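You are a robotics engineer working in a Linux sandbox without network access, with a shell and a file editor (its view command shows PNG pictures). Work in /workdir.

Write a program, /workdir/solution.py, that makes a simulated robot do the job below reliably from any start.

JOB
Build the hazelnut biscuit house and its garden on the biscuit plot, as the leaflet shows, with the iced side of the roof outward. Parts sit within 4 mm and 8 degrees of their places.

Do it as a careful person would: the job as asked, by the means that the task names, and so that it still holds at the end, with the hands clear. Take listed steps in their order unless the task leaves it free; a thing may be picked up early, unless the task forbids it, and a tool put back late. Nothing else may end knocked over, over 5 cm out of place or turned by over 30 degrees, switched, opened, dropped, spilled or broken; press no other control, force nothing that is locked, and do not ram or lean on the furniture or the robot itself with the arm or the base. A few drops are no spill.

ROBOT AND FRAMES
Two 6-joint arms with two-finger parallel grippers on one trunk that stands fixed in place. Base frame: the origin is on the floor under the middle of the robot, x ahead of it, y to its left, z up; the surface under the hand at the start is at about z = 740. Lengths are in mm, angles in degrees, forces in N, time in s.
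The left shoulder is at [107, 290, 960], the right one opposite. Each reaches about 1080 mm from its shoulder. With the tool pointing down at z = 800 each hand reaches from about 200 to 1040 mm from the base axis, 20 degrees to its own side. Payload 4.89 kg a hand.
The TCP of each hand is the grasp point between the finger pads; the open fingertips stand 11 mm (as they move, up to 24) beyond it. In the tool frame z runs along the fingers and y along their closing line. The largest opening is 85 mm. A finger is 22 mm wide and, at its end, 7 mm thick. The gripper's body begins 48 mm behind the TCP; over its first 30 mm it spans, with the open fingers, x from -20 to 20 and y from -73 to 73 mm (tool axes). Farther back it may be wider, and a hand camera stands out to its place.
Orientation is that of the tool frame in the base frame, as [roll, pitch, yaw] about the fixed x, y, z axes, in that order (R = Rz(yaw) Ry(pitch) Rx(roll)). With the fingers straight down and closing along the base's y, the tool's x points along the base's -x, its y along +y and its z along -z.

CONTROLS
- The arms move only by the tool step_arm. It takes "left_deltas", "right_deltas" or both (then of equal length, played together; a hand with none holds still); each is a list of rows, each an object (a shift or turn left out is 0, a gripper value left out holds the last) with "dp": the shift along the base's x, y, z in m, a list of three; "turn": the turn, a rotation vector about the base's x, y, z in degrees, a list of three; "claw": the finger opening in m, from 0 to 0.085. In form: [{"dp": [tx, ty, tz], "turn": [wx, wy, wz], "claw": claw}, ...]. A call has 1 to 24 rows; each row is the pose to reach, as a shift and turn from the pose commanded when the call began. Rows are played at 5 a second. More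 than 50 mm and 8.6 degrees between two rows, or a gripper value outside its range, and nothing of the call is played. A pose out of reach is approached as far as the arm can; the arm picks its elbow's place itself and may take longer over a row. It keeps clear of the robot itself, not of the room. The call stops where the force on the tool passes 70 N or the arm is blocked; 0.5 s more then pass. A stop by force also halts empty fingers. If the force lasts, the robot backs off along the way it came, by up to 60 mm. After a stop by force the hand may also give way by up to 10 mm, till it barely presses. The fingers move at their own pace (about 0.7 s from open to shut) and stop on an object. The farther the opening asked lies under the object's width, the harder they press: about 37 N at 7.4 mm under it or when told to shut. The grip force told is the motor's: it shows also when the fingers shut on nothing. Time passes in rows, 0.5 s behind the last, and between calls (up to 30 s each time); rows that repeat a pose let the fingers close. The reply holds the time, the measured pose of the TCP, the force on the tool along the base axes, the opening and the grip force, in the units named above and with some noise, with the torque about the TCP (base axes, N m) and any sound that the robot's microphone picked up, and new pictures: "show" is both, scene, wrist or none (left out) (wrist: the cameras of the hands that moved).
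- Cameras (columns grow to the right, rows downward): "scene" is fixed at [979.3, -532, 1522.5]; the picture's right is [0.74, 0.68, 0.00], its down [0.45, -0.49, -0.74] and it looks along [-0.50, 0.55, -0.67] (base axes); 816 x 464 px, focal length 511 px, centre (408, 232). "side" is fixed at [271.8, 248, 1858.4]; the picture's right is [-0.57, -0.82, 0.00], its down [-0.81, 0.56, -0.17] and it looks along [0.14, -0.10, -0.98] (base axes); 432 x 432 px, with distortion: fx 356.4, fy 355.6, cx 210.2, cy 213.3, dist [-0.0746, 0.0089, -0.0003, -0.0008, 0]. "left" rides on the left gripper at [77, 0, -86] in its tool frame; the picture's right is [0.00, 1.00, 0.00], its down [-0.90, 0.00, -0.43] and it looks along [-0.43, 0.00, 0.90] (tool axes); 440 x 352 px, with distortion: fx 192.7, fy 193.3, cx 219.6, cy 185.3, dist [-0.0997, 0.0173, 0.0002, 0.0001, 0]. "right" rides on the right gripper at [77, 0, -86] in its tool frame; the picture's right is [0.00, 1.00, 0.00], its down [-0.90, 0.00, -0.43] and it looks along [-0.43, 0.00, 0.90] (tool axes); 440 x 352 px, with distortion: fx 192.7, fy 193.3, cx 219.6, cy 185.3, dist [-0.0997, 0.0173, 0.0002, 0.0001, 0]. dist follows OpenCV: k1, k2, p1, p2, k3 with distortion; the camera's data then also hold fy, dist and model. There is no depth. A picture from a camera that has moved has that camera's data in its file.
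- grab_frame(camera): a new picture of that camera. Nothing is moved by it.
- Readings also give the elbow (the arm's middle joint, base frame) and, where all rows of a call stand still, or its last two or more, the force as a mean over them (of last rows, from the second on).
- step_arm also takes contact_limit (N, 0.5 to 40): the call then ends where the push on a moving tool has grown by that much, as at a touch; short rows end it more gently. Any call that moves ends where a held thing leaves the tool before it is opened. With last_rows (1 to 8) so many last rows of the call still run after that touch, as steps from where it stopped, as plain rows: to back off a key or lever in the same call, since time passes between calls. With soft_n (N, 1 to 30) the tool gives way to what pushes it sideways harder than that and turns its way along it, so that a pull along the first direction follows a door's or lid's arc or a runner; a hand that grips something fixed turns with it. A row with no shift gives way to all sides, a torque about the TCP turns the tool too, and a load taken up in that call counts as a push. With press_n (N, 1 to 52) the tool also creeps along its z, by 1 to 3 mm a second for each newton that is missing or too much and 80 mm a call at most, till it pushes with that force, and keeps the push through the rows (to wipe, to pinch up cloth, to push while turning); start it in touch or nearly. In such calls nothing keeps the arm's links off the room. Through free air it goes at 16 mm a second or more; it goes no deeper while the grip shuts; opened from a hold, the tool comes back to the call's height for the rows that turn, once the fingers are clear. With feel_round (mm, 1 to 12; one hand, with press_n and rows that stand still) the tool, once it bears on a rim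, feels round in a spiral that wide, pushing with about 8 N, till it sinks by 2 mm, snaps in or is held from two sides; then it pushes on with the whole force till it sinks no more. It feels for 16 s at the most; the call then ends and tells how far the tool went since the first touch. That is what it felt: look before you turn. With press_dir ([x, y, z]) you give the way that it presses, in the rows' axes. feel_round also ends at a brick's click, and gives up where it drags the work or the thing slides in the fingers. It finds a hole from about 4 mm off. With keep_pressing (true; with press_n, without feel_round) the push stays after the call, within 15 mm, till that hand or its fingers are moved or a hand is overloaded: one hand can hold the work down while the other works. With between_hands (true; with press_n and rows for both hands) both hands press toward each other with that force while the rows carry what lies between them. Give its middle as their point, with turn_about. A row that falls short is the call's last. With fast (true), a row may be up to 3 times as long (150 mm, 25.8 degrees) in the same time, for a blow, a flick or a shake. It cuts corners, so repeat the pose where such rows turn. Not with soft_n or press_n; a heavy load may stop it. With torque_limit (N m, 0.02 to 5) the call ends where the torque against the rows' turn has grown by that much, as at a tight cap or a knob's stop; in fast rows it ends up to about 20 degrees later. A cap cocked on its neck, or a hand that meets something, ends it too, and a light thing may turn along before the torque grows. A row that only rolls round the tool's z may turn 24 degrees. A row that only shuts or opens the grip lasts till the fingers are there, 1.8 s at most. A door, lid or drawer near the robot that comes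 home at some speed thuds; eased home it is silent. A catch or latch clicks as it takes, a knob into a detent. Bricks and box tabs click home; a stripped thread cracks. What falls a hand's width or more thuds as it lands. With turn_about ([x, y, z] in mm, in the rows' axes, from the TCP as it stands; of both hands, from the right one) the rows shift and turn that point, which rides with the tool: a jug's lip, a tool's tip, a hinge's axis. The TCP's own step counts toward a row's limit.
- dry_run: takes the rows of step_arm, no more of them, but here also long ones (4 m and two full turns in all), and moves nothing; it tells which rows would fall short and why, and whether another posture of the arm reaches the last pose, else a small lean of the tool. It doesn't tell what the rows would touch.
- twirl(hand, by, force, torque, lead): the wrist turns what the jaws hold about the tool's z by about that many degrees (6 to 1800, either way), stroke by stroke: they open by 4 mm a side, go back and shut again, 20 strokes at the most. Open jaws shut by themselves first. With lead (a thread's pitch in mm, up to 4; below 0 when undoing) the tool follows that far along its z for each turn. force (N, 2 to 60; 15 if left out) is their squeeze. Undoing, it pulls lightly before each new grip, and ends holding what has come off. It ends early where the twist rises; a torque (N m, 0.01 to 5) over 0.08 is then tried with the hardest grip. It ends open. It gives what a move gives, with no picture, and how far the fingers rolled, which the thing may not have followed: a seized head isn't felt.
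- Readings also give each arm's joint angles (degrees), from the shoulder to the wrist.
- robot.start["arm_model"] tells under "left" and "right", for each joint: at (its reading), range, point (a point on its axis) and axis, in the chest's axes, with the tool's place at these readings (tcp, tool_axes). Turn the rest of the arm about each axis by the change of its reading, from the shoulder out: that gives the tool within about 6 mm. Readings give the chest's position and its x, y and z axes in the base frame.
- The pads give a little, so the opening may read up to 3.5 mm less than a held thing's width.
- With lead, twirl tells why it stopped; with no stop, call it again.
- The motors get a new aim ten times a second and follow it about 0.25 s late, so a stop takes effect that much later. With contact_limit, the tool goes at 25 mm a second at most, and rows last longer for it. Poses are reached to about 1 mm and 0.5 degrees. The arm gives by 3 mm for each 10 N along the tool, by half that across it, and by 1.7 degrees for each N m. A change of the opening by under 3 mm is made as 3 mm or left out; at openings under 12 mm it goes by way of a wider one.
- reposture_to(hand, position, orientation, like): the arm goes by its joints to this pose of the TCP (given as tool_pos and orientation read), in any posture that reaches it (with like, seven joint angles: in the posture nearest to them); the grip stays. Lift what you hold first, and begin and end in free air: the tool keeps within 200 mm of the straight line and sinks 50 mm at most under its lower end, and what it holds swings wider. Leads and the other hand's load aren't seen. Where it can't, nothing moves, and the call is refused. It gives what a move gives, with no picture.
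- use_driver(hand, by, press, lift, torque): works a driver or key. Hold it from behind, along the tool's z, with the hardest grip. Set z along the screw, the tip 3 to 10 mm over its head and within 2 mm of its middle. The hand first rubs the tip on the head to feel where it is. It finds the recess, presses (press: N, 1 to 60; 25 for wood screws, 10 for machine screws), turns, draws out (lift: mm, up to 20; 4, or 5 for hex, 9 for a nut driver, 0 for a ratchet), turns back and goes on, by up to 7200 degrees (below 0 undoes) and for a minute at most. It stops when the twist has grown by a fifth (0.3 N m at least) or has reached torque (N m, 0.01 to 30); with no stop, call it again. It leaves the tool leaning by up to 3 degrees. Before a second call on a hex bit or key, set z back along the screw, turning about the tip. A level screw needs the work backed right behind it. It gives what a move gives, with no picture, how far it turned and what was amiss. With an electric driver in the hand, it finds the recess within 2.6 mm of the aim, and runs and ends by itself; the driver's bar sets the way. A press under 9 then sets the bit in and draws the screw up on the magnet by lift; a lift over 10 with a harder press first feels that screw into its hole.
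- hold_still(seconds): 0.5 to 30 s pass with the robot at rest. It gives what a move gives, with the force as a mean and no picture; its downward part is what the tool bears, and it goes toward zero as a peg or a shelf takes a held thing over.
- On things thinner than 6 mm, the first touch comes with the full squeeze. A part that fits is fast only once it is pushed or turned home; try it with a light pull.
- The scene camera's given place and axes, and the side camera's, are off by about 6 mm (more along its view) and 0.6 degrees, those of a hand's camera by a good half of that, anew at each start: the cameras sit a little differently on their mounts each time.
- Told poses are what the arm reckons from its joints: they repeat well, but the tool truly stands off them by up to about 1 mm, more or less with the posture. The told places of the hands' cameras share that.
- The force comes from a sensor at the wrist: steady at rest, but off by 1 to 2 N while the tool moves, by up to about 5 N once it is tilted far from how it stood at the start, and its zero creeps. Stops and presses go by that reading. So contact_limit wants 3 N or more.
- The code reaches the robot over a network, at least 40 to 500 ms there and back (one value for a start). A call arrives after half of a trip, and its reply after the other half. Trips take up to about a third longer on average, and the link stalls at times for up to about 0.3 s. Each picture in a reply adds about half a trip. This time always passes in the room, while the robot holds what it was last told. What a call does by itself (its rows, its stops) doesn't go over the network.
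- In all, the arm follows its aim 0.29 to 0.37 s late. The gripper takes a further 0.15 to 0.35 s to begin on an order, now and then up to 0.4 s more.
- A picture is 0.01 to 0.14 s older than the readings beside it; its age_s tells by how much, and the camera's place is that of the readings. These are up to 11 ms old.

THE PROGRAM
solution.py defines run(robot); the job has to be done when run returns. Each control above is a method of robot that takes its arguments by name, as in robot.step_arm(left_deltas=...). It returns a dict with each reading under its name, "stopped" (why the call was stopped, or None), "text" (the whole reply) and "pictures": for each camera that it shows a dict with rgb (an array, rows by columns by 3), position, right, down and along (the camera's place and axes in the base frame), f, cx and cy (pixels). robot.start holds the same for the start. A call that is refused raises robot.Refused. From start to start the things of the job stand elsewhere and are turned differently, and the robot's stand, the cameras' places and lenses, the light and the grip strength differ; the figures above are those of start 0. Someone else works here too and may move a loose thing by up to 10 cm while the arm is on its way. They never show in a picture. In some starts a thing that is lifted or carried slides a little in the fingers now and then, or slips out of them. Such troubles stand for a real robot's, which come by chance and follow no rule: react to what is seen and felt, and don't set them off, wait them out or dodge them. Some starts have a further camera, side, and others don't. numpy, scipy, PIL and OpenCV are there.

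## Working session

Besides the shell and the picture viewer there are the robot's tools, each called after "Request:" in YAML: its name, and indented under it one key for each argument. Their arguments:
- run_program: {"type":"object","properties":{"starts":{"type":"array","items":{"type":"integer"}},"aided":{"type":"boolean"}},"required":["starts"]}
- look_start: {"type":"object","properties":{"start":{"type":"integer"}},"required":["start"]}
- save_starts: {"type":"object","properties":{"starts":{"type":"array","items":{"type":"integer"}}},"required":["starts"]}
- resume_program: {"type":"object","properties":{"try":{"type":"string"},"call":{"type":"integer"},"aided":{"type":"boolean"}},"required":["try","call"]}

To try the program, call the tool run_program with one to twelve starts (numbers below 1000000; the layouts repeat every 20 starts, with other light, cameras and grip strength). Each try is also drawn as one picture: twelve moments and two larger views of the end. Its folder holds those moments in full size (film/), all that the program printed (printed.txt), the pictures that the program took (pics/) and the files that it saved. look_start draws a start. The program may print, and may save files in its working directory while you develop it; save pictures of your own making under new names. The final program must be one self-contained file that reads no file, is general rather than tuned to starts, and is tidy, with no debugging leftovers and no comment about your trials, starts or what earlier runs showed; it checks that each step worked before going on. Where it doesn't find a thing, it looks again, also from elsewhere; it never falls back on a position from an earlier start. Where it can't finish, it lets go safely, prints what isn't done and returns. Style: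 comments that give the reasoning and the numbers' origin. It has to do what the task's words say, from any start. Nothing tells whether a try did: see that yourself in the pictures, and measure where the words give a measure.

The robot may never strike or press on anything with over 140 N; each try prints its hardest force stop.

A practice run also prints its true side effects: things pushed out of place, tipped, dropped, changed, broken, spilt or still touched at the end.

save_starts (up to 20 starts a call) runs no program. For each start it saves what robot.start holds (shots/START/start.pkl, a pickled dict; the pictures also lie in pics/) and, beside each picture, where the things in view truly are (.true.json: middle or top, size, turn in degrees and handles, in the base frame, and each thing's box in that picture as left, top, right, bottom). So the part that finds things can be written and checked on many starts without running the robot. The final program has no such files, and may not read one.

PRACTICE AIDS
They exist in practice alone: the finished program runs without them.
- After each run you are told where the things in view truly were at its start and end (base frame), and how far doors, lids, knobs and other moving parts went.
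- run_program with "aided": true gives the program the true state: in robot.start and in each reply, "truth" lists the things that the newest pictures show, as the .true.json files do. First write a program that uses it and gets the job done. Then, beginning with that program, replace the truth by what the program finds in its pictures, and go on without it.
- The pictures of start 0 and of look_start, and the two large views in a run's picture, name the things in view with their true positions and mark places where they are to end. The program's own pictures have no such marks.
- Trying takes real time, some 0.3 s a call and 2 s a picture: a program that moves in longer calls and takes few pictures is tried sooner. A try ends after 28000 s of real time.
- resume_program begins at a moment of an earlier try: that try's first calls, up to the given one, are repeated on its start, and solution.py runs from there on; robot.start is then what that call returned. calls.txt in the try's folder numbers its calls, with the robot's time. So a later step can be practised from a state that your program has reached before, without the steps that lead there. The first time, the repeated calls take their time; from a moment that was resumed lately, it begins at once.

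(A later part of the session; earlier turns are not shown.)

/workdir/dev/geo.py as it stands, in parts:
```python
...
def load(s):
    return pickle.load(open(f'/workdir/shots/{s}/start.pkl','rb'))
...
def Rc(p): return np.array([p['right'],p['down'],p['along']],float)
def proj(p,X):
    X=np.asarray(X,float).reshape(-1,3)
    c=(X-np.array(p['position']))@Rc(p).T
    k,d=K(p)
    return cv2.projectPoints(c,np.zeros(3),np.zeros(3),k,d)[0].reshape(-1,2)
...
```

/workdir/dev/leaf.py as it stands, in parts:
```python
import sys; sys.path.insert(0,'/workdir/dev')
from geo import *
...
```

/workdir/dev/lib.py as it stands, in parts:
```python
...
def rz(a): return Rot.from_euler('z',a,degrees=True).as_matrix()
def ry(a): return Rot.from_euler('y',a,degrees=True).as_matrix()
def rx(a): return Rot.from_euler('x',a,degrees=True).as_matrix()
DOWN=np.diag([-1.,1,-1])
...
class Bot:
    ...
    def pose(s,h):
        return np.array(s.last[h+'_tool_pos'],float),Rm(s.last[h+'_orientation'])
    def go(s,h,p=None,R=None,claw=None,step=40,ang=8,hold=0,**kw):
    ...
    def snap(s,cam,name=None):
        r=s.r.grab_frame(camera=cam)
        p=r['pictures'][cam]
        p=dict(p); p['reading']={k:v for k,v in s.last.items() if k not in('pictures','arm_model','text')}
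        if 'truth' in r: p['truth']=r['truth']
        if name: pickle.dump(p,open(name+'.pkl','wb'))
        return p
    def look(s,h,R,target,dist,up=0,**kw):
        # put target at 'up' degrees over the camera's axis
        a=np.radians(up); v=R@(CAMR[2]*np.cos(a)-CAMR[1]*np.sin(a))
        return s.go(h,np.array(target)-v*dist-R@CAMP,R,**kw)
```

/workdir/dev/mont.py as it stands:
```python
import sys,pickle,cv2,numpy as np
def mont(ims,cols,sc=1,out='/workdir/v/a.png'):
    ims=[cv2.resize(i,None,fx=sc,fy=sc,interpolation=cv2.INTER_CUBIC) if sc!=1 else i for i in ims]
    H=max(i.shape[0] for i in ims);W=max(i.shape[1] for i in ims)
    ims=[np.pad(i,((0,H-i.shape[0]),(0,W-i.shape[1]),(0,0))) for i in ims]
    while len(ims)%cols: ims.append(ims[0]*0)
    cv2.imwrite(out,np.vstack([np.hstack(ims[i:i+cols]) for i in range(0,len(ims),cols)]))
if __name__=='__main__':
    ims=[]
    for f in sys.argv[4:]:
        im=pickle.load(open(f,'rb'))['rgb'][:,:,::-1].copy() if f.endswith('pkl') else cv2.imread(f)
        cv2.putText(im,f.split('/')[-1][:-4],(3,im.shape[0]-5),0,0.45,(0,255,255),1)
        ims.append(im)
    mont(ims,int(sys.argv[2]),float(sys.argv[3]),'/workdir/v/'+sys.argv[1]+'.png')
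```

View /workdir/v/a.png

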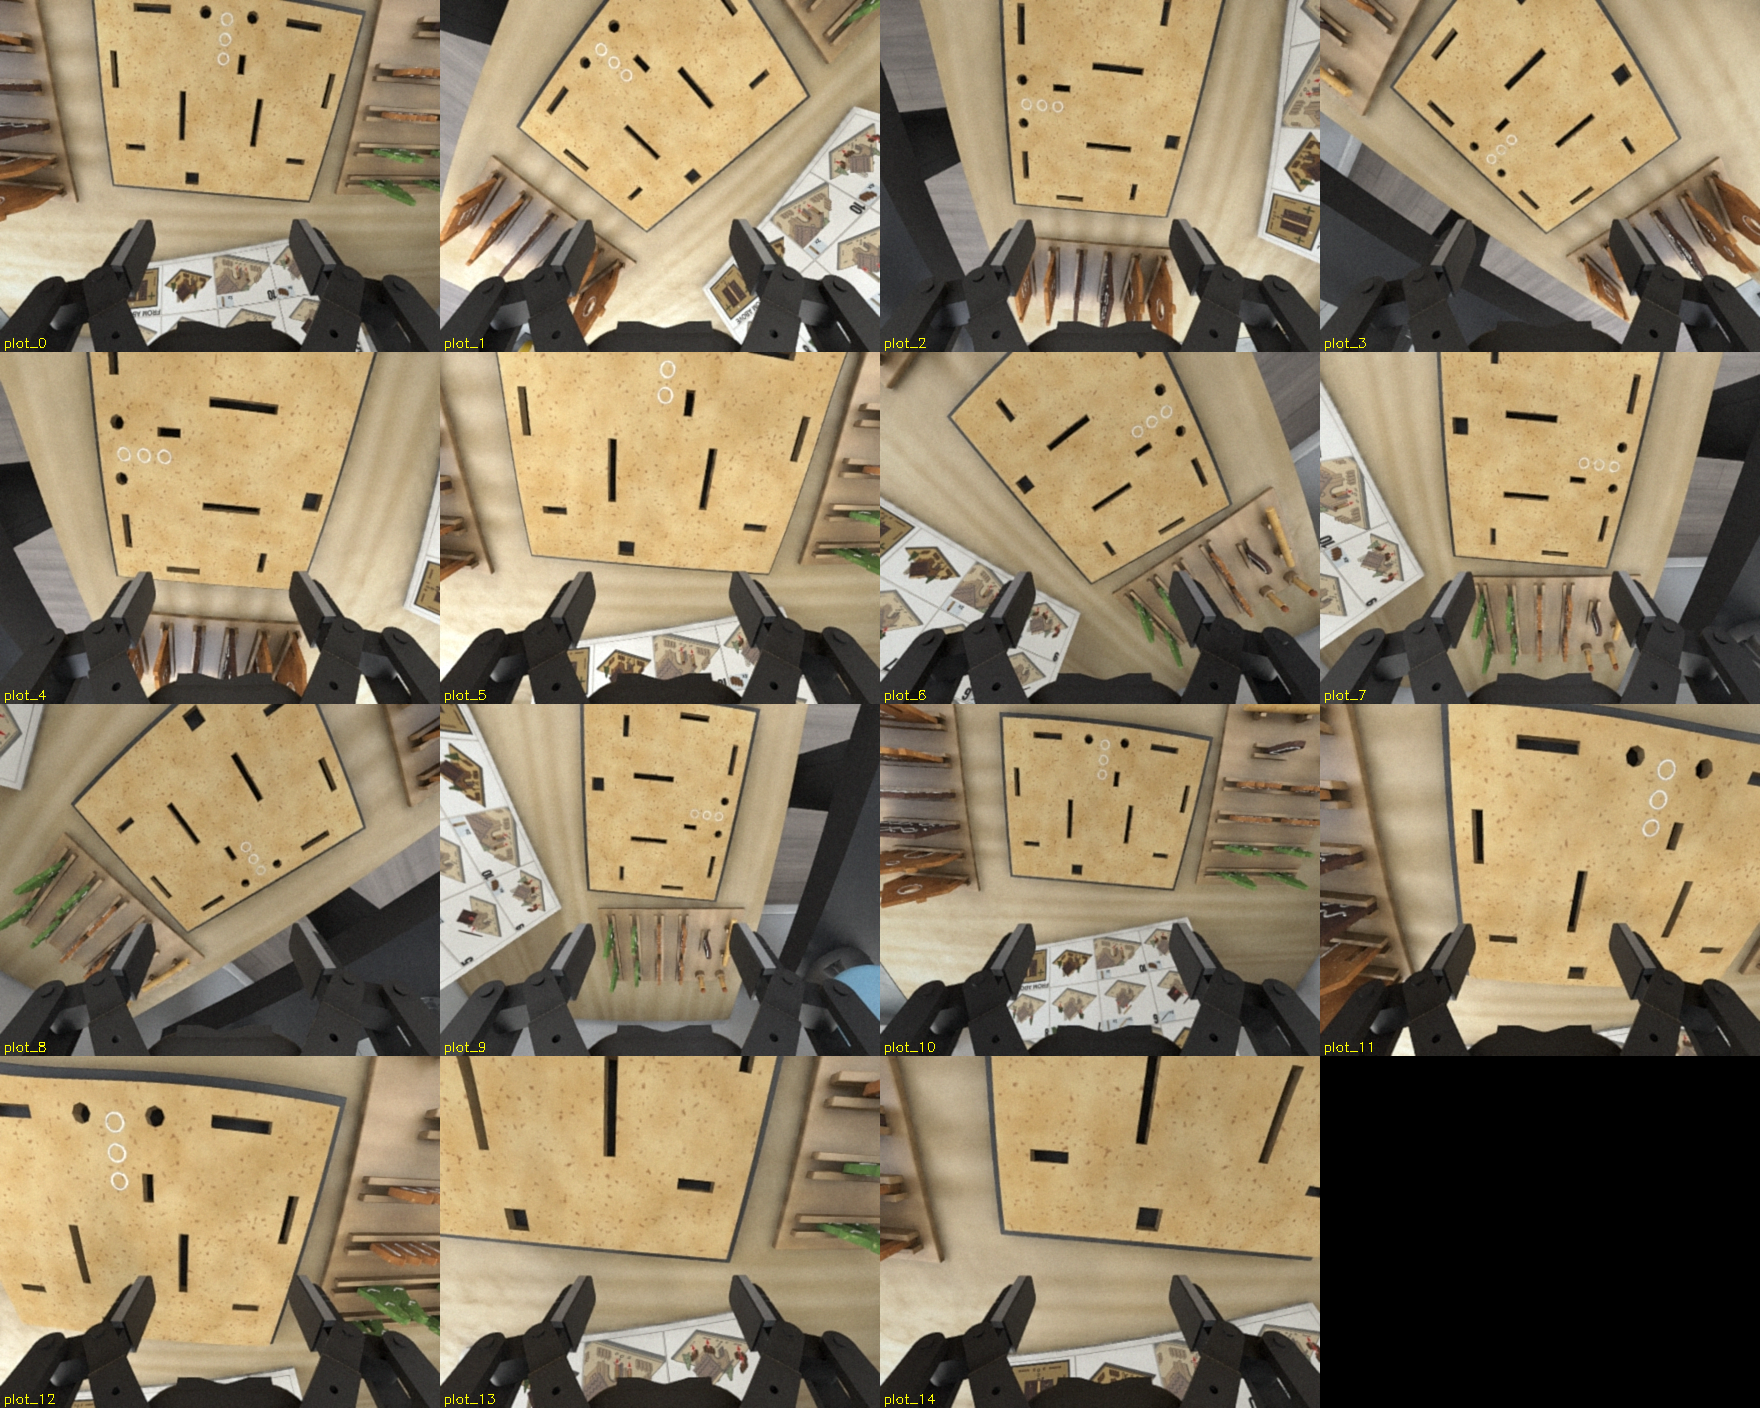

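View /workdir/v/b.png

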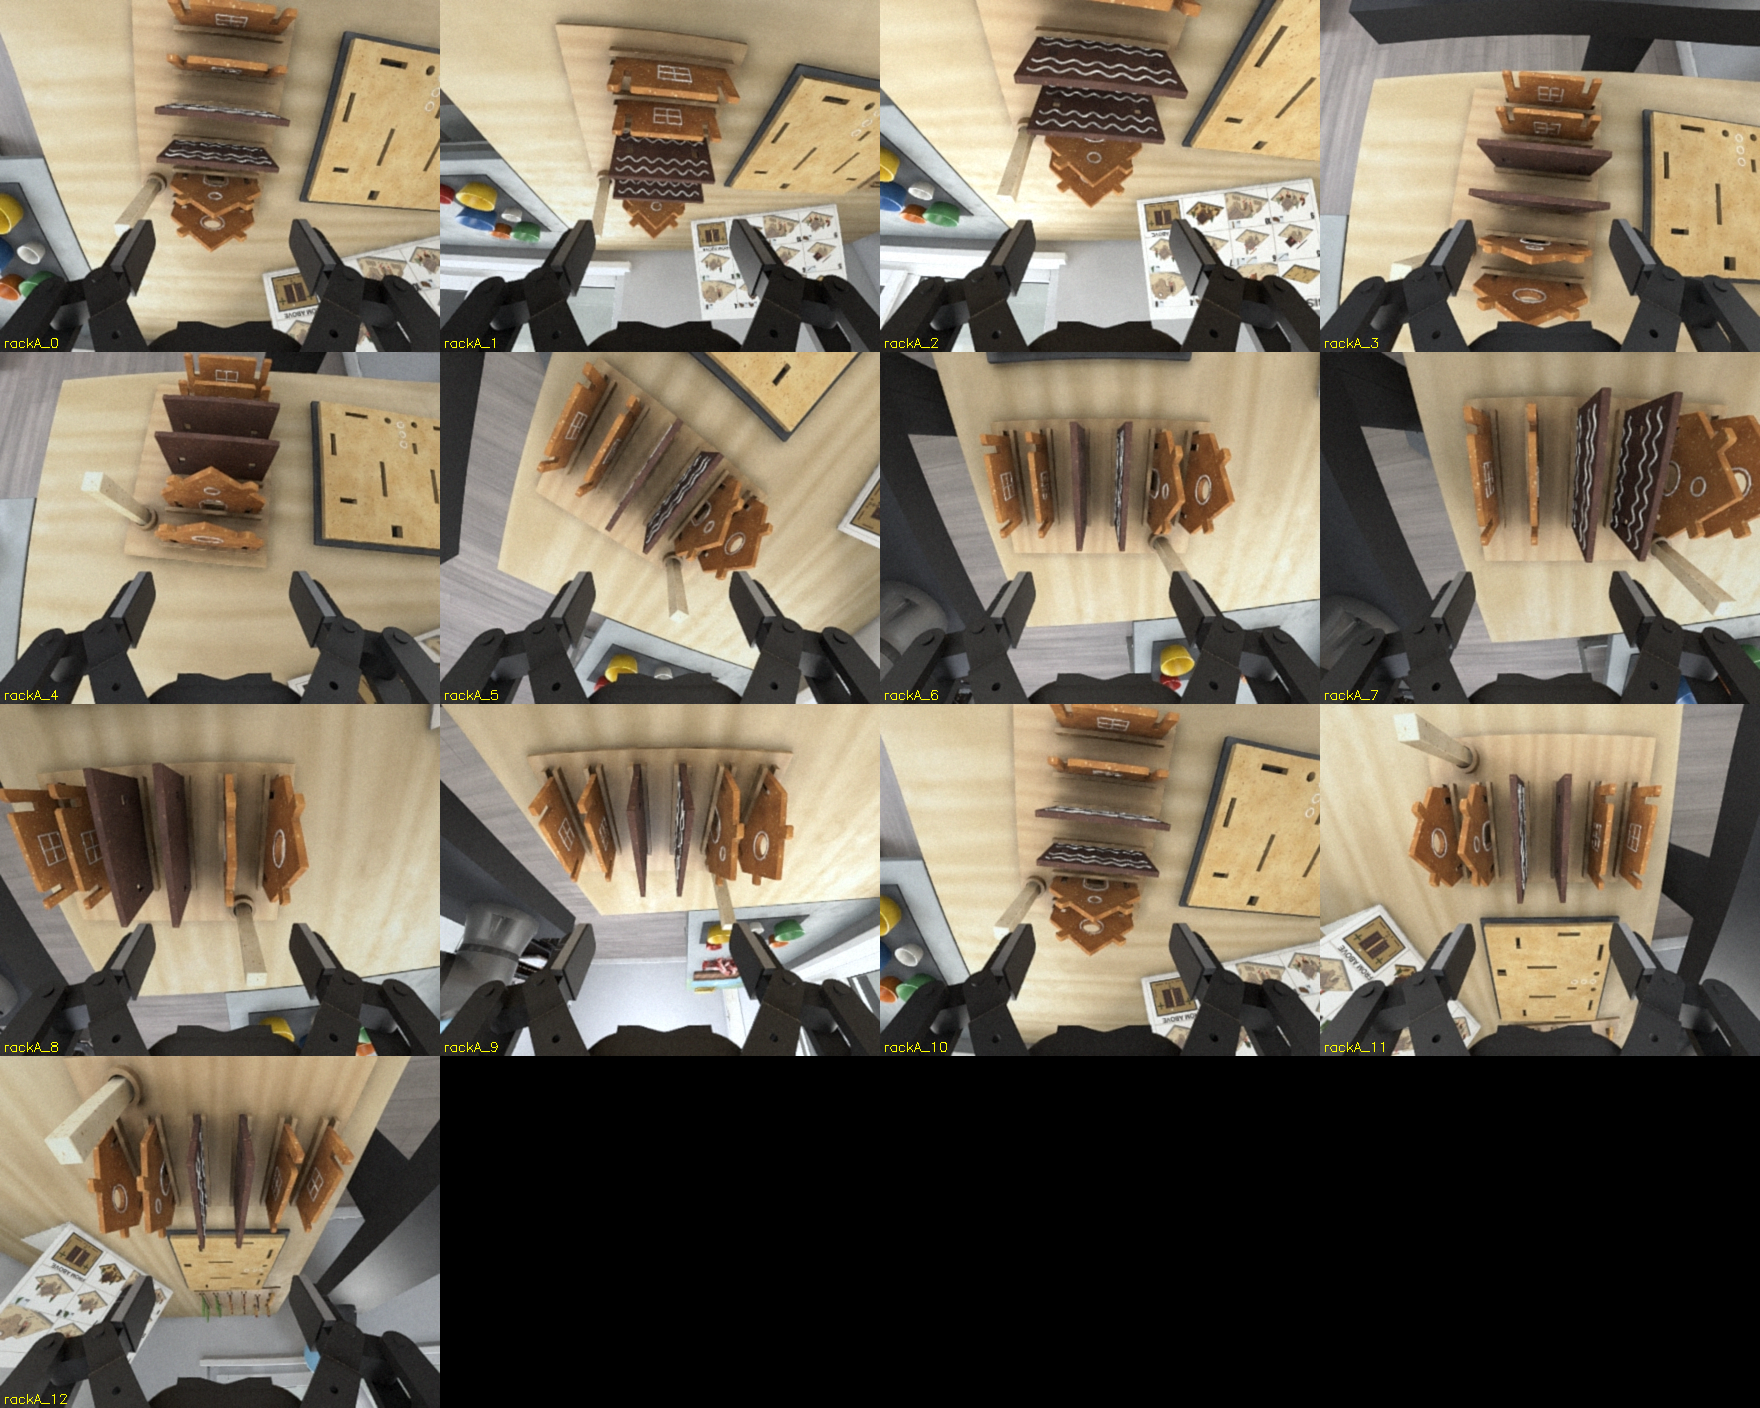

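View /workdir/v/c.png

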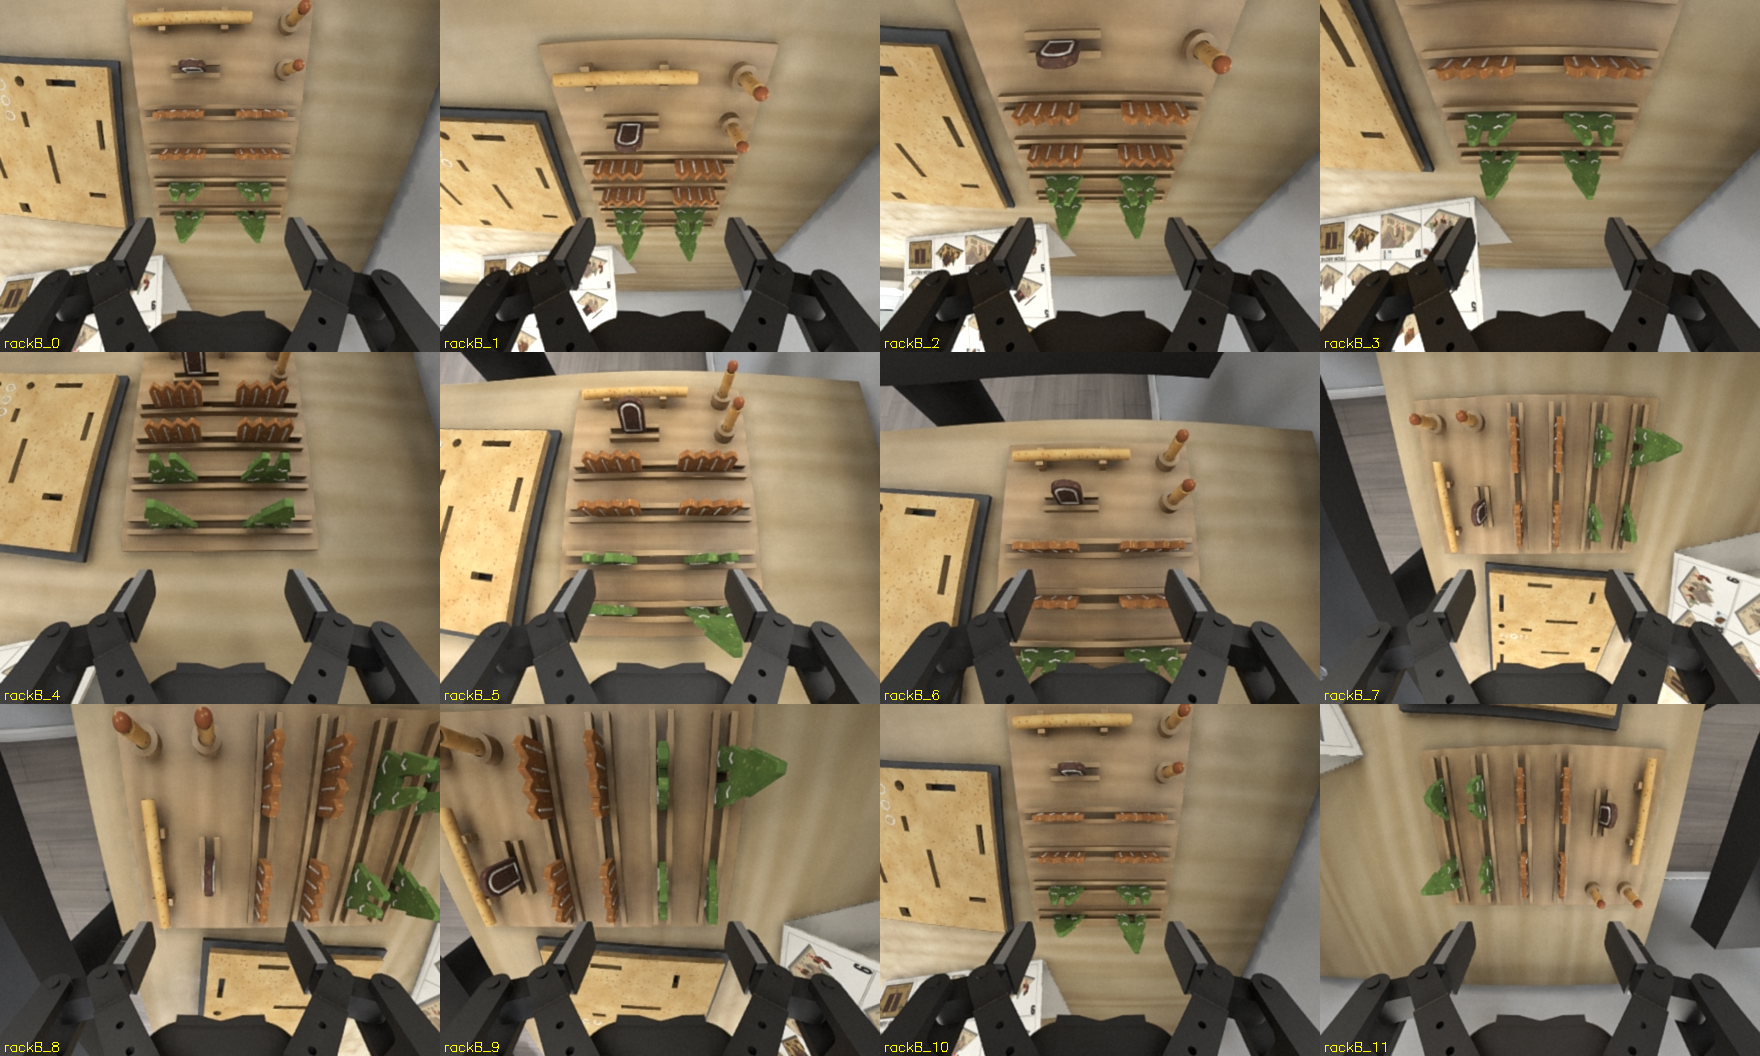

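```bash
cd /workdir; cat > dev/ortho.py <<'E'
import sys; sys.path.insert(0,'/workdir/dev')
from geo import *
from lib import rz
p=pickle.load(open('runs/003_start1/plot_10.pkl','rb'))
S=4
a,b=np.meshgrid(np.arange(-170,170,1/S),np.arange(140,-140,-1/S))
X=np.stack([a,b,a*0],-1)@rz(-96).T+[471,86,760]
m=proj(p,X).reshape(*a.shape,2).astype(np.float32)
im=cv2.remap(p['rgb'][:,:,::-1],m[...,0],m[...,1],cv2.INTER_LANCZOS4)
for x in range(-160,161,20):
    cv2.line(im,((x+170)*S,0),((x+170)*S,im.shape[0]),(255,0,0),1); cv2.putText(im,str(x),((x+170)*S+2,12),0,.4,(0,0,255))
for y in range(-120,121,20):
    cv2.line(im,(0,(140-y)*S),(im.shape[1],(140-y)*S),(255,0,0),1); cv2.putText(im,str(y),(2,(140-y)*S-2),0,.4,(0,0,255))
cv2.imwrite('v/a.png',im)
print(p['truth'][0] if isinstance(p['truth'],list) else p['truth'])
print([t['name'] for t in pickle.load(open('runs/003_start1/rackB_1.pkl','rb'))['truth']])
E
python3 dev/ortho.py
```

```text
{'name': 'biscuit plot', 'centre': [471.0, 86.0, 750.0], 'size': [320.0, 260.0, 20.0], 'yaw': -96.0, 'tilt': 0, 'foot_top_z': [740.0, 760.0]}
['biscuit plot', 'biscuit wall', 'window gable', 'roof panel', 'fir tree foot', 'fir tree crown', 'gate post', 'biscuit wall', 'doorway gable', 'roof panel', 'fir tree foot', 'fir tree crown', 'gate post', 'biscuit fence', 'biscuit fence', 'biscuit fence']
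```

View /workdir/v/a.png

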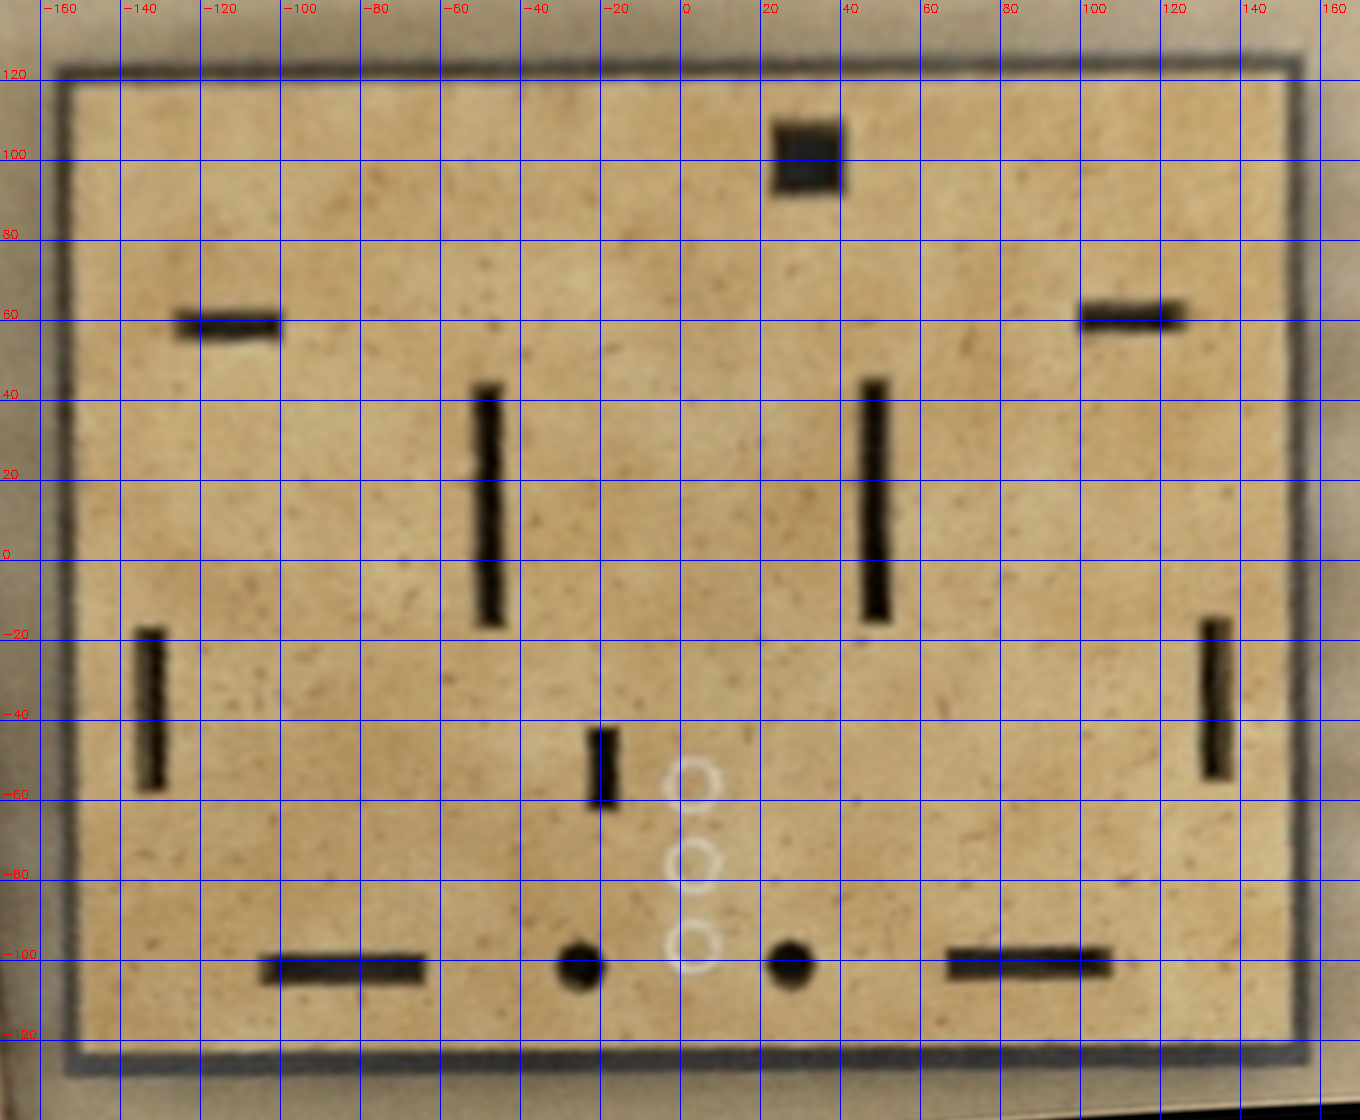

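```bash
cd /workdir; cat > dev/ba.py <<'E'
import sys; sys.path.insert(0,'/workdir/dev')
from geo import *
from lib import *
from scipy.optimize import least_squares
from scipy.ndimage import map_coordinates
from mont import mont
views=[pickle.load(open(f'runs/003_start1/plot_{k}.pkl','rb')) for k in range(15)]
H0=np.array([[-48,14,8,61],[48,14,8,61],[-112,59,27,8],[112,59,27,8],[31,99,19,19],[-132,-36,8,41],[132,-36,8,41],[-85,-100,41,8],[85,-100,41,8],[-20,-52,8,21],[-26,-100,13,13],[26,-100,13,13],[0,0,300,240]],float)
def samples(H):
    P=[];N=[]
    for i,(x,y,w,h) in enumerate(H):
        w0,h0=H0[i,2:]
        if i in(10,11):
            for a in np.arange(8)*np.pi/4:
                P.append([x+w/2*np.cos(a),y+h/2*np.sin(a),0]);N.append([np.cos(a),np.sin(a),0])
            continue
        sg=-1 if i==12 else 1
        st=12 if i==12 else 3
        for s in(-1,1):
            for t in np.linspace(-1,1,max(2,int((w0-5)/st)))*(1-5/w0):
                P.append([x+t*w/2,y+s*h/2,0]);N.append([0,s*sg,0])
            for t in np.linspace(-1,1,max(2,int((h0-5)/st)))*(1-5/h0):
                P.append([x+s*w/2,y+t*h/2,0]);N.append([s*sg,0,0])
    return np.array(P),np.array(N)
def pr(p,X,m,intr):
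    c=(X-p['position'])@Rc(p).T
    c=(c-m[:3])@Rot.from_rotvec(m[3:6],degrees=True).as_matrix()
    x=c[:,:2]/c[:,2:]; r2=(x**2).sum(1)[:,None]; d=p['dist']
    g=1+(d[0]+intr[4])*r2+(d[1]+intr[5])*r2*r2
    xy=x[:,0]*x[:,1]
    t=np.c_[2*d[2]*xy+d[3]*(r2[:,0]+2*x[:,0]**2),d[2]*(r2[:,0]+2*x[:,1]**2)+2*d[3]*xy]
    return (x*g+t)*[p['f']+intr[0],p['fy']+intr[1]]+[p['cx']+intr[2],p['cy']+intr[3]]
def unpack(q):
    return q[:6],q[6:12],q[12:18],q[18:18+52].reshape(-1,4),q[70:].reshape(-1,6)
def world(pl,P): return P@(rz(pl[3])@rx(pl[4])@ry(pl[5])).T+pl[:3]
def measure(p,uv,n,rng):
    g=p['rgb'].astype(np.float32)[...,:2].mean(2)
    s=np.arange(-rng-2,rng+2.01,.25)
    pts=uv[:,None]+n[:,None]*s[None,:,None]
    pf=map_coordinates(g,[pts[...,1],pts[...,0]],order=3,mode='nearest')
    d=np.gradient(pf,axis=1)*4
    dd=d.copy();dd[:,:8]=0;dd[:,-8:]=0
    # outermost strong peak
    pk=(dd>=np.roll(dd,1,1))&(dd>np.roll(dd,-1,1))&(dd>0.45*dd.max(1)[:,None])&(dd>12)
    k=pk.shape[1]-1-np.argmax(pk[:,::-1],1); ok=pk.any(1)
    k=np.clip(k,1,len(s)-2);i=np.arange(len(k))
    a,b,c=d[i,k-1],d[i,k],d[i,k+1]
    off=s[k]+.25*np.clip(.5*(a-c)/(a-2*b+c-1e-9),-1,1)
    ok&=(uv[:,0]>6)&(uv[:,0]<433)&(uv[:,1]>6)&(uv[:,1]<212)
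    return uv+n*off[:,None],ok
q=np.r_[np.zeros(6),471,86,760,-95.5,0,0,np.zeros(6),H0.ravel(),np.zeros(15*6)]
for it,(rng,freeH,freeI,freeV) in enumerate([(6,0,0,0),(3,0,0,0),(2,1,0,0),(2,1,0,0),(2,1,0,1),(2,1,1,1)]):
    m,pl,intr,H,V=unpack(q);P,N=samples(H);obs=[]
    for p,v in zip(views,V):
        uv=pr(p,world(pl,P),m+v,intr); n=pr(p,world(pl,P+N*.5),m+v,intr)-uv
        t=pr(p,world(pl,P+np.cross(N,[0,0,.5])),m+v,intr)-uv; t/=np.linalg.norm(t,axis=1)[:,None]
        n-=t*(n*t).sum(1)[:,None]; n/=np.linalg.norm(n,axis=1)[:,None]
        e,ok=measure(p,uv,n,rng); obs.append((e,n,ok))
    free=np.zeros(len(q),bool);free[:10]=1;free[10:12]=freeH
    free[12:18]=freeI;free[18:70]=freeH;free[66:68]=0;free[70:]=freeV
    def res(x,split=False):
        qq=q.copy();qq[free]=x
        m,pl,intr,H,V=unpack(qq);P,N=samples(H);W=world(pl,P)
        r=[((pr(p,W[ok],m+v,intr)-e[ok])*n[ok]).sum(1) for p,v,(e,n,ok) in zip(views,V,obs)]
        if split: return r
        return np.concatenate(r+[(V/[.3,.3,.3,.05,.05,.05]).ravel()*.6])
    s=least_squares(res,q[free],loss='soft_l1',f_scale=.3,x_scale='jac',max_nfev=15);q[free]=s.x
    m,pl,intr,H,V=unpack(q)
    np.set_printoptions(precision=2,suppress=True,linewidth=150)
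    print(it,'m',m,'pl',pl,'intr',intr);print(np.array([np.median(abs(r))*1.48 for r in res(s.x,1)]))
    if it>=4: print(H);print(V)
    if it==4: pickle.dump(q,open('dev/q1.pkl','wb'))
E
time python3 dev/ba.py
```

```text
0 m [ -1.27   5.58 -10.34  -0.05   0.04   0.09] pl [471.22  84.79 775.25 -95.61   0.     0.  ] intr [0. 0. 0. 0. 0. 0.]
[0.34 0.31 0.34 0.38 0.27 0.39 0.39 0.37 0.31 0.51 0.27 0.41 0.27 0.57 0.43]
1 m [ -1.27   6.68 -12.55  -0.04   0.03   0.09] pl [471.21  84.79 777.72 -95.61   0.     0.  ] intr [0. 0. 0. 0. 0. 0.]
[0.33 0.29 0.34 0.38 0.28 0.4  0.38 0.33 0.29 0.47 0.25 0.35 0.29 0.56 0.37]
2 m [-1.21  2.26 -3.26 -0.04  0.01  0.12] pl [470.78  84.75 767.22 -95.62   0.14   0.09] intr [0. 0. 0. 0. 0. 0.]
[0.19 0.18 0.18 0.19 0.23 0.27 0.22 0.25 0.19 0.45 0.21 0.33 0.34 0.44 0.3 ]
3 m [-1.22  2.63 -4.05 -0.04  0.01  0.12] pl [470.78  84.76 768.11 -95.62   0.13   0.08] intr [0. 0. 0. 0. 0. 0.]
[0.2  0.18 0.19 0.19 0.23 0.27 0.21 0.23 0.19 0.43 0.21 0.31 0.37 0.45 0.29]
4 m [-0.88  2.53 -3.67 -0.02 -0.04  0.07] pl [470.77  84.97 767.96 -95.6    0.15  -0.04] intr [0. 0. 0. 0. 0. 0.]
[0.18 0.16 0.17 0.19 0.2  0.21 0.15 0.18 0.15 0.24 0.2  0.3  0.24 0.38 0.31]
[[ -47.86   14.98    7.86   60.9 ]
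 [  47.97   15.08    7.84   60.76]
 [-111.84   59.99   27.04    7.84]
 [ 111.85   60.01   27.05    7.76]
 [  31.94   99.9    18.69   18.77]
 [-131.87  -34.93    7.91   41.02]
 [ 131.96  -34.92    7.9    40.94]
 [ -84.87  -99.81   41.16    8.  ]
 [  84.92  -99.86   41.1     8.11]
 [ -19.83  -50.89    7.55   20.98]
 [ -25.99  -99.93   12.58   12.63]
 [  26.05  -99.87   12.56   12.7 ]
 [   0.      0.    299.79  239.93]]
[[ 0.09  0.05 -0.13 -0.    0.01 -0.  ]
 [-0.    0.01 -0.07  0.   -0.   -0.01]
 [ 0.04  0.03  0.02 -0.    0.01 -0.01]
 [ 0.   -0.01 -0.08 -0.    0.    0.01]
 [-0.17 -0.03  0.06  0.01 -0.01 -0.01]
 [ 0.05  0.09 -0.24 -0.    0.   -0.02]
 [-0.01 -0.11  0.17  0.01 -0.01  0.01]
 [ 0.07 -0.17  0.13  0.    0.    0.  ]
 [-0.07 -0.11 -0.04  0.02 -0.01 -0.  ]
 [ 0.12  0.28 -0.03 -0.07  0.01  0.01]
 [ 0.11 -0.03 -0.04  0.01  0.01  0.04]
 [ 0.07  0.11  0.09 -0.    0.01  0.01]
 [-0.21 -0.15  0.04  0.02 -0.02 -0.01]
 [-0.24  0.14  0.02 -0.01 -0.   -0.01]
 [-0.04 -0.02  0.05 -0.01 -0.01  0.01]]
5 m [-1.45  0.8  -0.25  0.03 -0.11  0.11] pl [470.75  84.9  764.26 -95.63   0.15  -0.03] intr [-0.18 -0.3  -0.67 -0.44 -0.    0.  ]
[0.16 0.16 0.16 0.16 0.19 0.2  0.15 0.16 0.14 0.2  0.18 0.28 0.24 0.36 0.3 ]
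[[ -47.96   15.01    7.88   60.96]
 [  48.04   15.12    7.86   60.84]
 [-112.04   60.09   27.07    7.86]
 [ 112.03   60.12   27.08    7.77]
 [  31.96  100.07   18.73   18.79]
 [-132.09  -34.98    7.93   41.07]
 [ 132.18  -34.98    7.91   41.05]
 [ -85.    -99.97   41.19    8.02]
 [  85.08 -100.03   41.17    8.11]
 [ -19.88  -50.96    7.56   21.02]
 [ -26.05 -100.1    12.62   12.66]
 [  26.09 -100.04   12.59   12.73]
 [   0.      0.    300.28  240.36]]
[[ 0.03  0.03 -0.1  -0.    0.01 -0.01]
 [-0.06  0.02 -0.05  0.   -0.01 -0.01]
 [ 0.01  0.05  0.02 -0.   -0.    0.  ]
 [-0.   -0.01 -0.01 -0.01  0.01  0.  ]
 [-0.1   0.    0.04  0.   -0.01 -0.  ]
 [ 0.1   0.09 -0.25 -0.    0.   -0.01]
 [-0.06 -0.18  0.19  0.01 -0.   -0.01]
 [ 0.06 -0.22  0.13  0.01 -0.    0.01]
 [-0.05 -0.14 -0.05  0.02 -0.01 -0.  ]
 [ 0.03  0.19  0.03 -0.07 -0.    0.01]
 [-0.02 -0.06  0.01  0.01 -0.01  0.02]
 [ 0.1   0.04  0.01  0.    0.02  0.01]
 [-0.01 -0.16 -0.03  0.01  0.   -0.02]
 [ 0.01  0.24  0.04 -0.02  0.01 -0.01]
 [-0.03  0.05 -0.   -0.01 -0.01  0.01]]
real	0m10.207s
user	0m14.655s
sys	0m0.167s
```

```bash
cd /workdir; cat > dev/rect.py <<'E'
import sys; sys.path.insert(0,'/workdir/dev')
from geo import *
from lib import *
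from mont import mont
def rect(p,o,u,v,ur,vr,S=4,grid=10,lab=20,pj=proj):
    a,b=np.meshgrid(np.arange(ur[0],ur[1],1/S),np.arange(vr[1],vr[0],-1/S))
    X=np.array(o)+a[...,None]*np.array(u)+b[...,None]*np.array(v)
    m=pj(p,X.reshape(-1,3)).reshape(*a.shape,2).astype(np.float32)
    im=cv2.remap(p['rgb'][:,:,::-1],m[...,0],m[...,1],cv2.INTER_LANCZOS4)
    if grid:
        ov=im.copy()
        for x in range(int(np.ceil(ur[0]/grid))*grid,ur[1],grid):
            cv2.line(ov,(int((x-ur[0])*S),0),(int((x-ur[0])*S),im.shape[0]),(255,0,0),1)
        for y in range(int(np.ceil(vr[0]/grid))*grid,vr[1],grid):
            cv2.line(ov,(0,int((vr[1]-y)*S)),(im.shape[1],int((vr[1]-y)*S)),(255,0,0),1)
        im=cv2.addWeighted(im,.65,ov,.35,0)
        for x in range(int(np.ceil(ur[0]/lab))*lab,ur[1],lab): cv2.putText(im,str(x),(int((x-ur[0])*S)+2,12),0,.4,(0,0,255))
        for y in range(int(np.ceil(vr[0]/lab))*lab,vr[1],lab): cv2.putText(im,str(y),(2,int((vr[1]-y)*S)-2),0,.4,(0,0,255))
    return im
def L(f): return pickle.load(open(f if f.startswith('/') else '/workdir/runs/'+f+'.pkl','rb'))
E
python3 - <<'E'
import sys; sys.path.insert(0,'/workdir/dev')
from rect import *
R=rz(-5.7)
ims=[rect(L(f'003_start1/rackA_{k}'),[455,-227,748],R[:,0],R[:,1],(-180,180),(-140,120),S=2.6) for k in (6,11)]
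ims+=[rect(L(f'003_start1/rackB_{k}'),[448.5,385,748],[1,0,0],[0,1,0],(-180,180),(-130,130),S=2.6) for k in (0,7)]
mont(ims,2)
E
```

```text
(no output)
```

View /workdir/v/a.png

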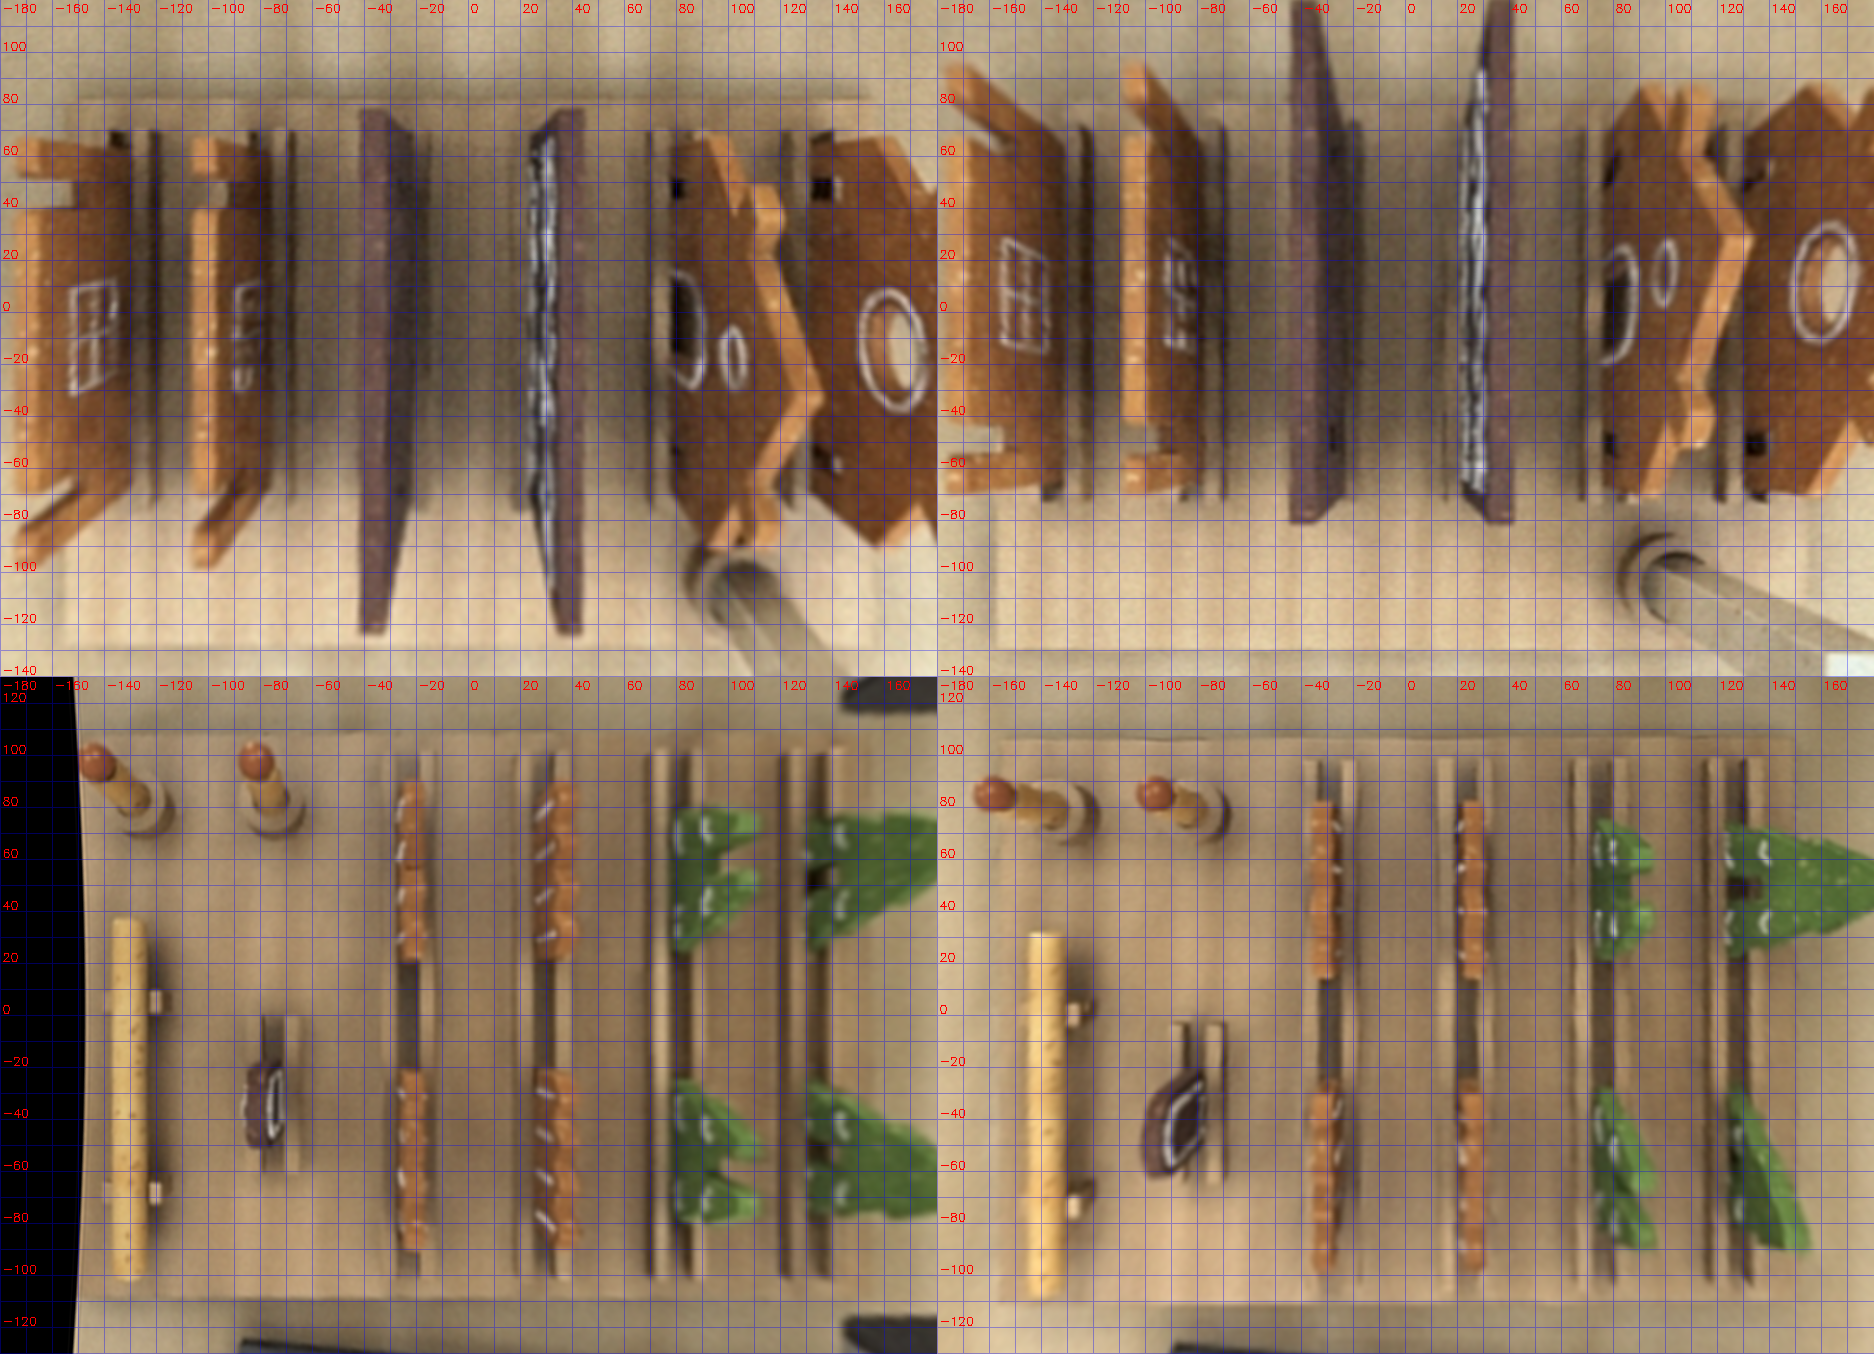

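```bash
cd /workdir; cat > solution.py <<'E'
import sys, os
exec(open('/workdir/dev/lib.py').read())
def run(robot):
    b=Bot(robot)
    park={'left':[400,480,1080],'right':[400,-480,1080]}
    c=np.array([471,86,760.])
    for h,o in (('right','left'),('left','right')):
        b.go(o,park[o],DOWN)
        for k,(yaw,tilt,roll,dist) in enumerate([(0,0,0,280),(-90,0,0,240),(0,25,0,280),(0,-20,0,280),(0,0,25,280),(0,0,-25,280),(90,0,0,240)]):
            b.look(h,rz(yaw)@ry(tilt)@rx(roll)@DOWN,c,dist,up=20,hold=2); b.snap(h,f'cal_{h}_{k}')
        b.go(h,[500,park[h][1]/2,1050],DOWN)
    A=lambda x,y,z: np.array([455,-227.3,z])+rz(-5.7)@[x,y,0]
    B=lambda x,y,z: np.array([448.5,385,z])+[x,y,0]
    jobs=[('right','wall',A(-127.5,0,822),-5.7,30),('right','gd',A(76.5,0,866),-5.7,30),('right','gw',A(127.5,0,866),-5.7,30),('right','roof',A(-25.5,0,845),-5.7,30),('right','chim',A(97,-102,870),-5.7,40),
      ('left','fence',B(-25.5,50,794),0,28),('left','foot',B(76.5,50,802),0,28),('left','crown',B(127.5,50,818),0,28),('left','door',B(-76.5,-32,802),0,28),('left','post',B(-127.5,80,804),0,32),('left','roll',B(-127.5,-32,784),0,30)]
    for h,name,p,yaw,op in jobs:
        o='left' if h=='right' else 'right'; sg=1 if h=='right' else -1
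        R=rz(yaw-90)@DOWN
        if b.pose(o)[0][1]*sg<200: b.go(o,[520,250*sg,1080])
        b.go(h,[p[0],p[1],1020],R,claw=op)
        b.go(h,p+[0,0,70],R,hold=2); b.snap(h,name+'_above')
        r=b.go(h,p,R,step=10,contact_limit=6); print(name,'down',r[h+'_tool_pos'],p.round(1),r['stopped'])
        b.snap(h,name+'_open')
        r=b.go(h,claw=0,hold=5); print('grip',r[h+'_gripper_width'],r[h+'_gripper_force'],r[h+'_force'],r[h+'_ft_torque'],r[h+'_tool_pos'])
        b.snap(h,name+'_shut')
        pg,Rg=b.pose(h)
        b.go(h,pg+[0,0,30],R,step=10); r=b.go(h,[p[0],p[1],1020],R); print('up',r[h+'_gripper_width'],r[h+'_gripper_force'],r[h+'_force'])
        b.snap(h,name+'_up')
        Rs=rx(45*sg)@DOWN; ps=np.array([520,-20*sg,1020.])
        b.go(h,ps,Rs,hold=2)
        mid=ps+Rs[:,2]*{'wall':37,'gd':60,'gw':60,'roof':48,'chim':60}.get(name,28)
        Ro=rx(-45*sg)@rz(90*sg)@DOWN
        for k,(d,up) in enumerate([(150,20),(135,20)] if h=='left' else [(190,20),(150,20)]):
            b.look(o,Ro,mid,d,up=up,hold=2); p1=b.snap(o,f'{name}_show{k}')
        b.snap(h,name+'_own')
        b.go(o,b.pose(o)[0]-Ro[:,2]*100+[0,100*sg,0],Ro)
        b.go(h,[p[0],p[1],1020],R); b.go(h,pg+[0,0,25],R,hold=2)
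        r=b.go(h,pg,R,step=5,contact_limit=6); print('back',r[h+'_tool_pos'],pg,r['stopped'])
        b.go(h,claw=op,hold=3); b.go(h,[p[0],p[1],1020],R)
        if name=='chim': b.go(h,park[h],DOWN,claw=85); b.go(o,[450,350,1080],DOWN)
E
```

```text
(no output)
```

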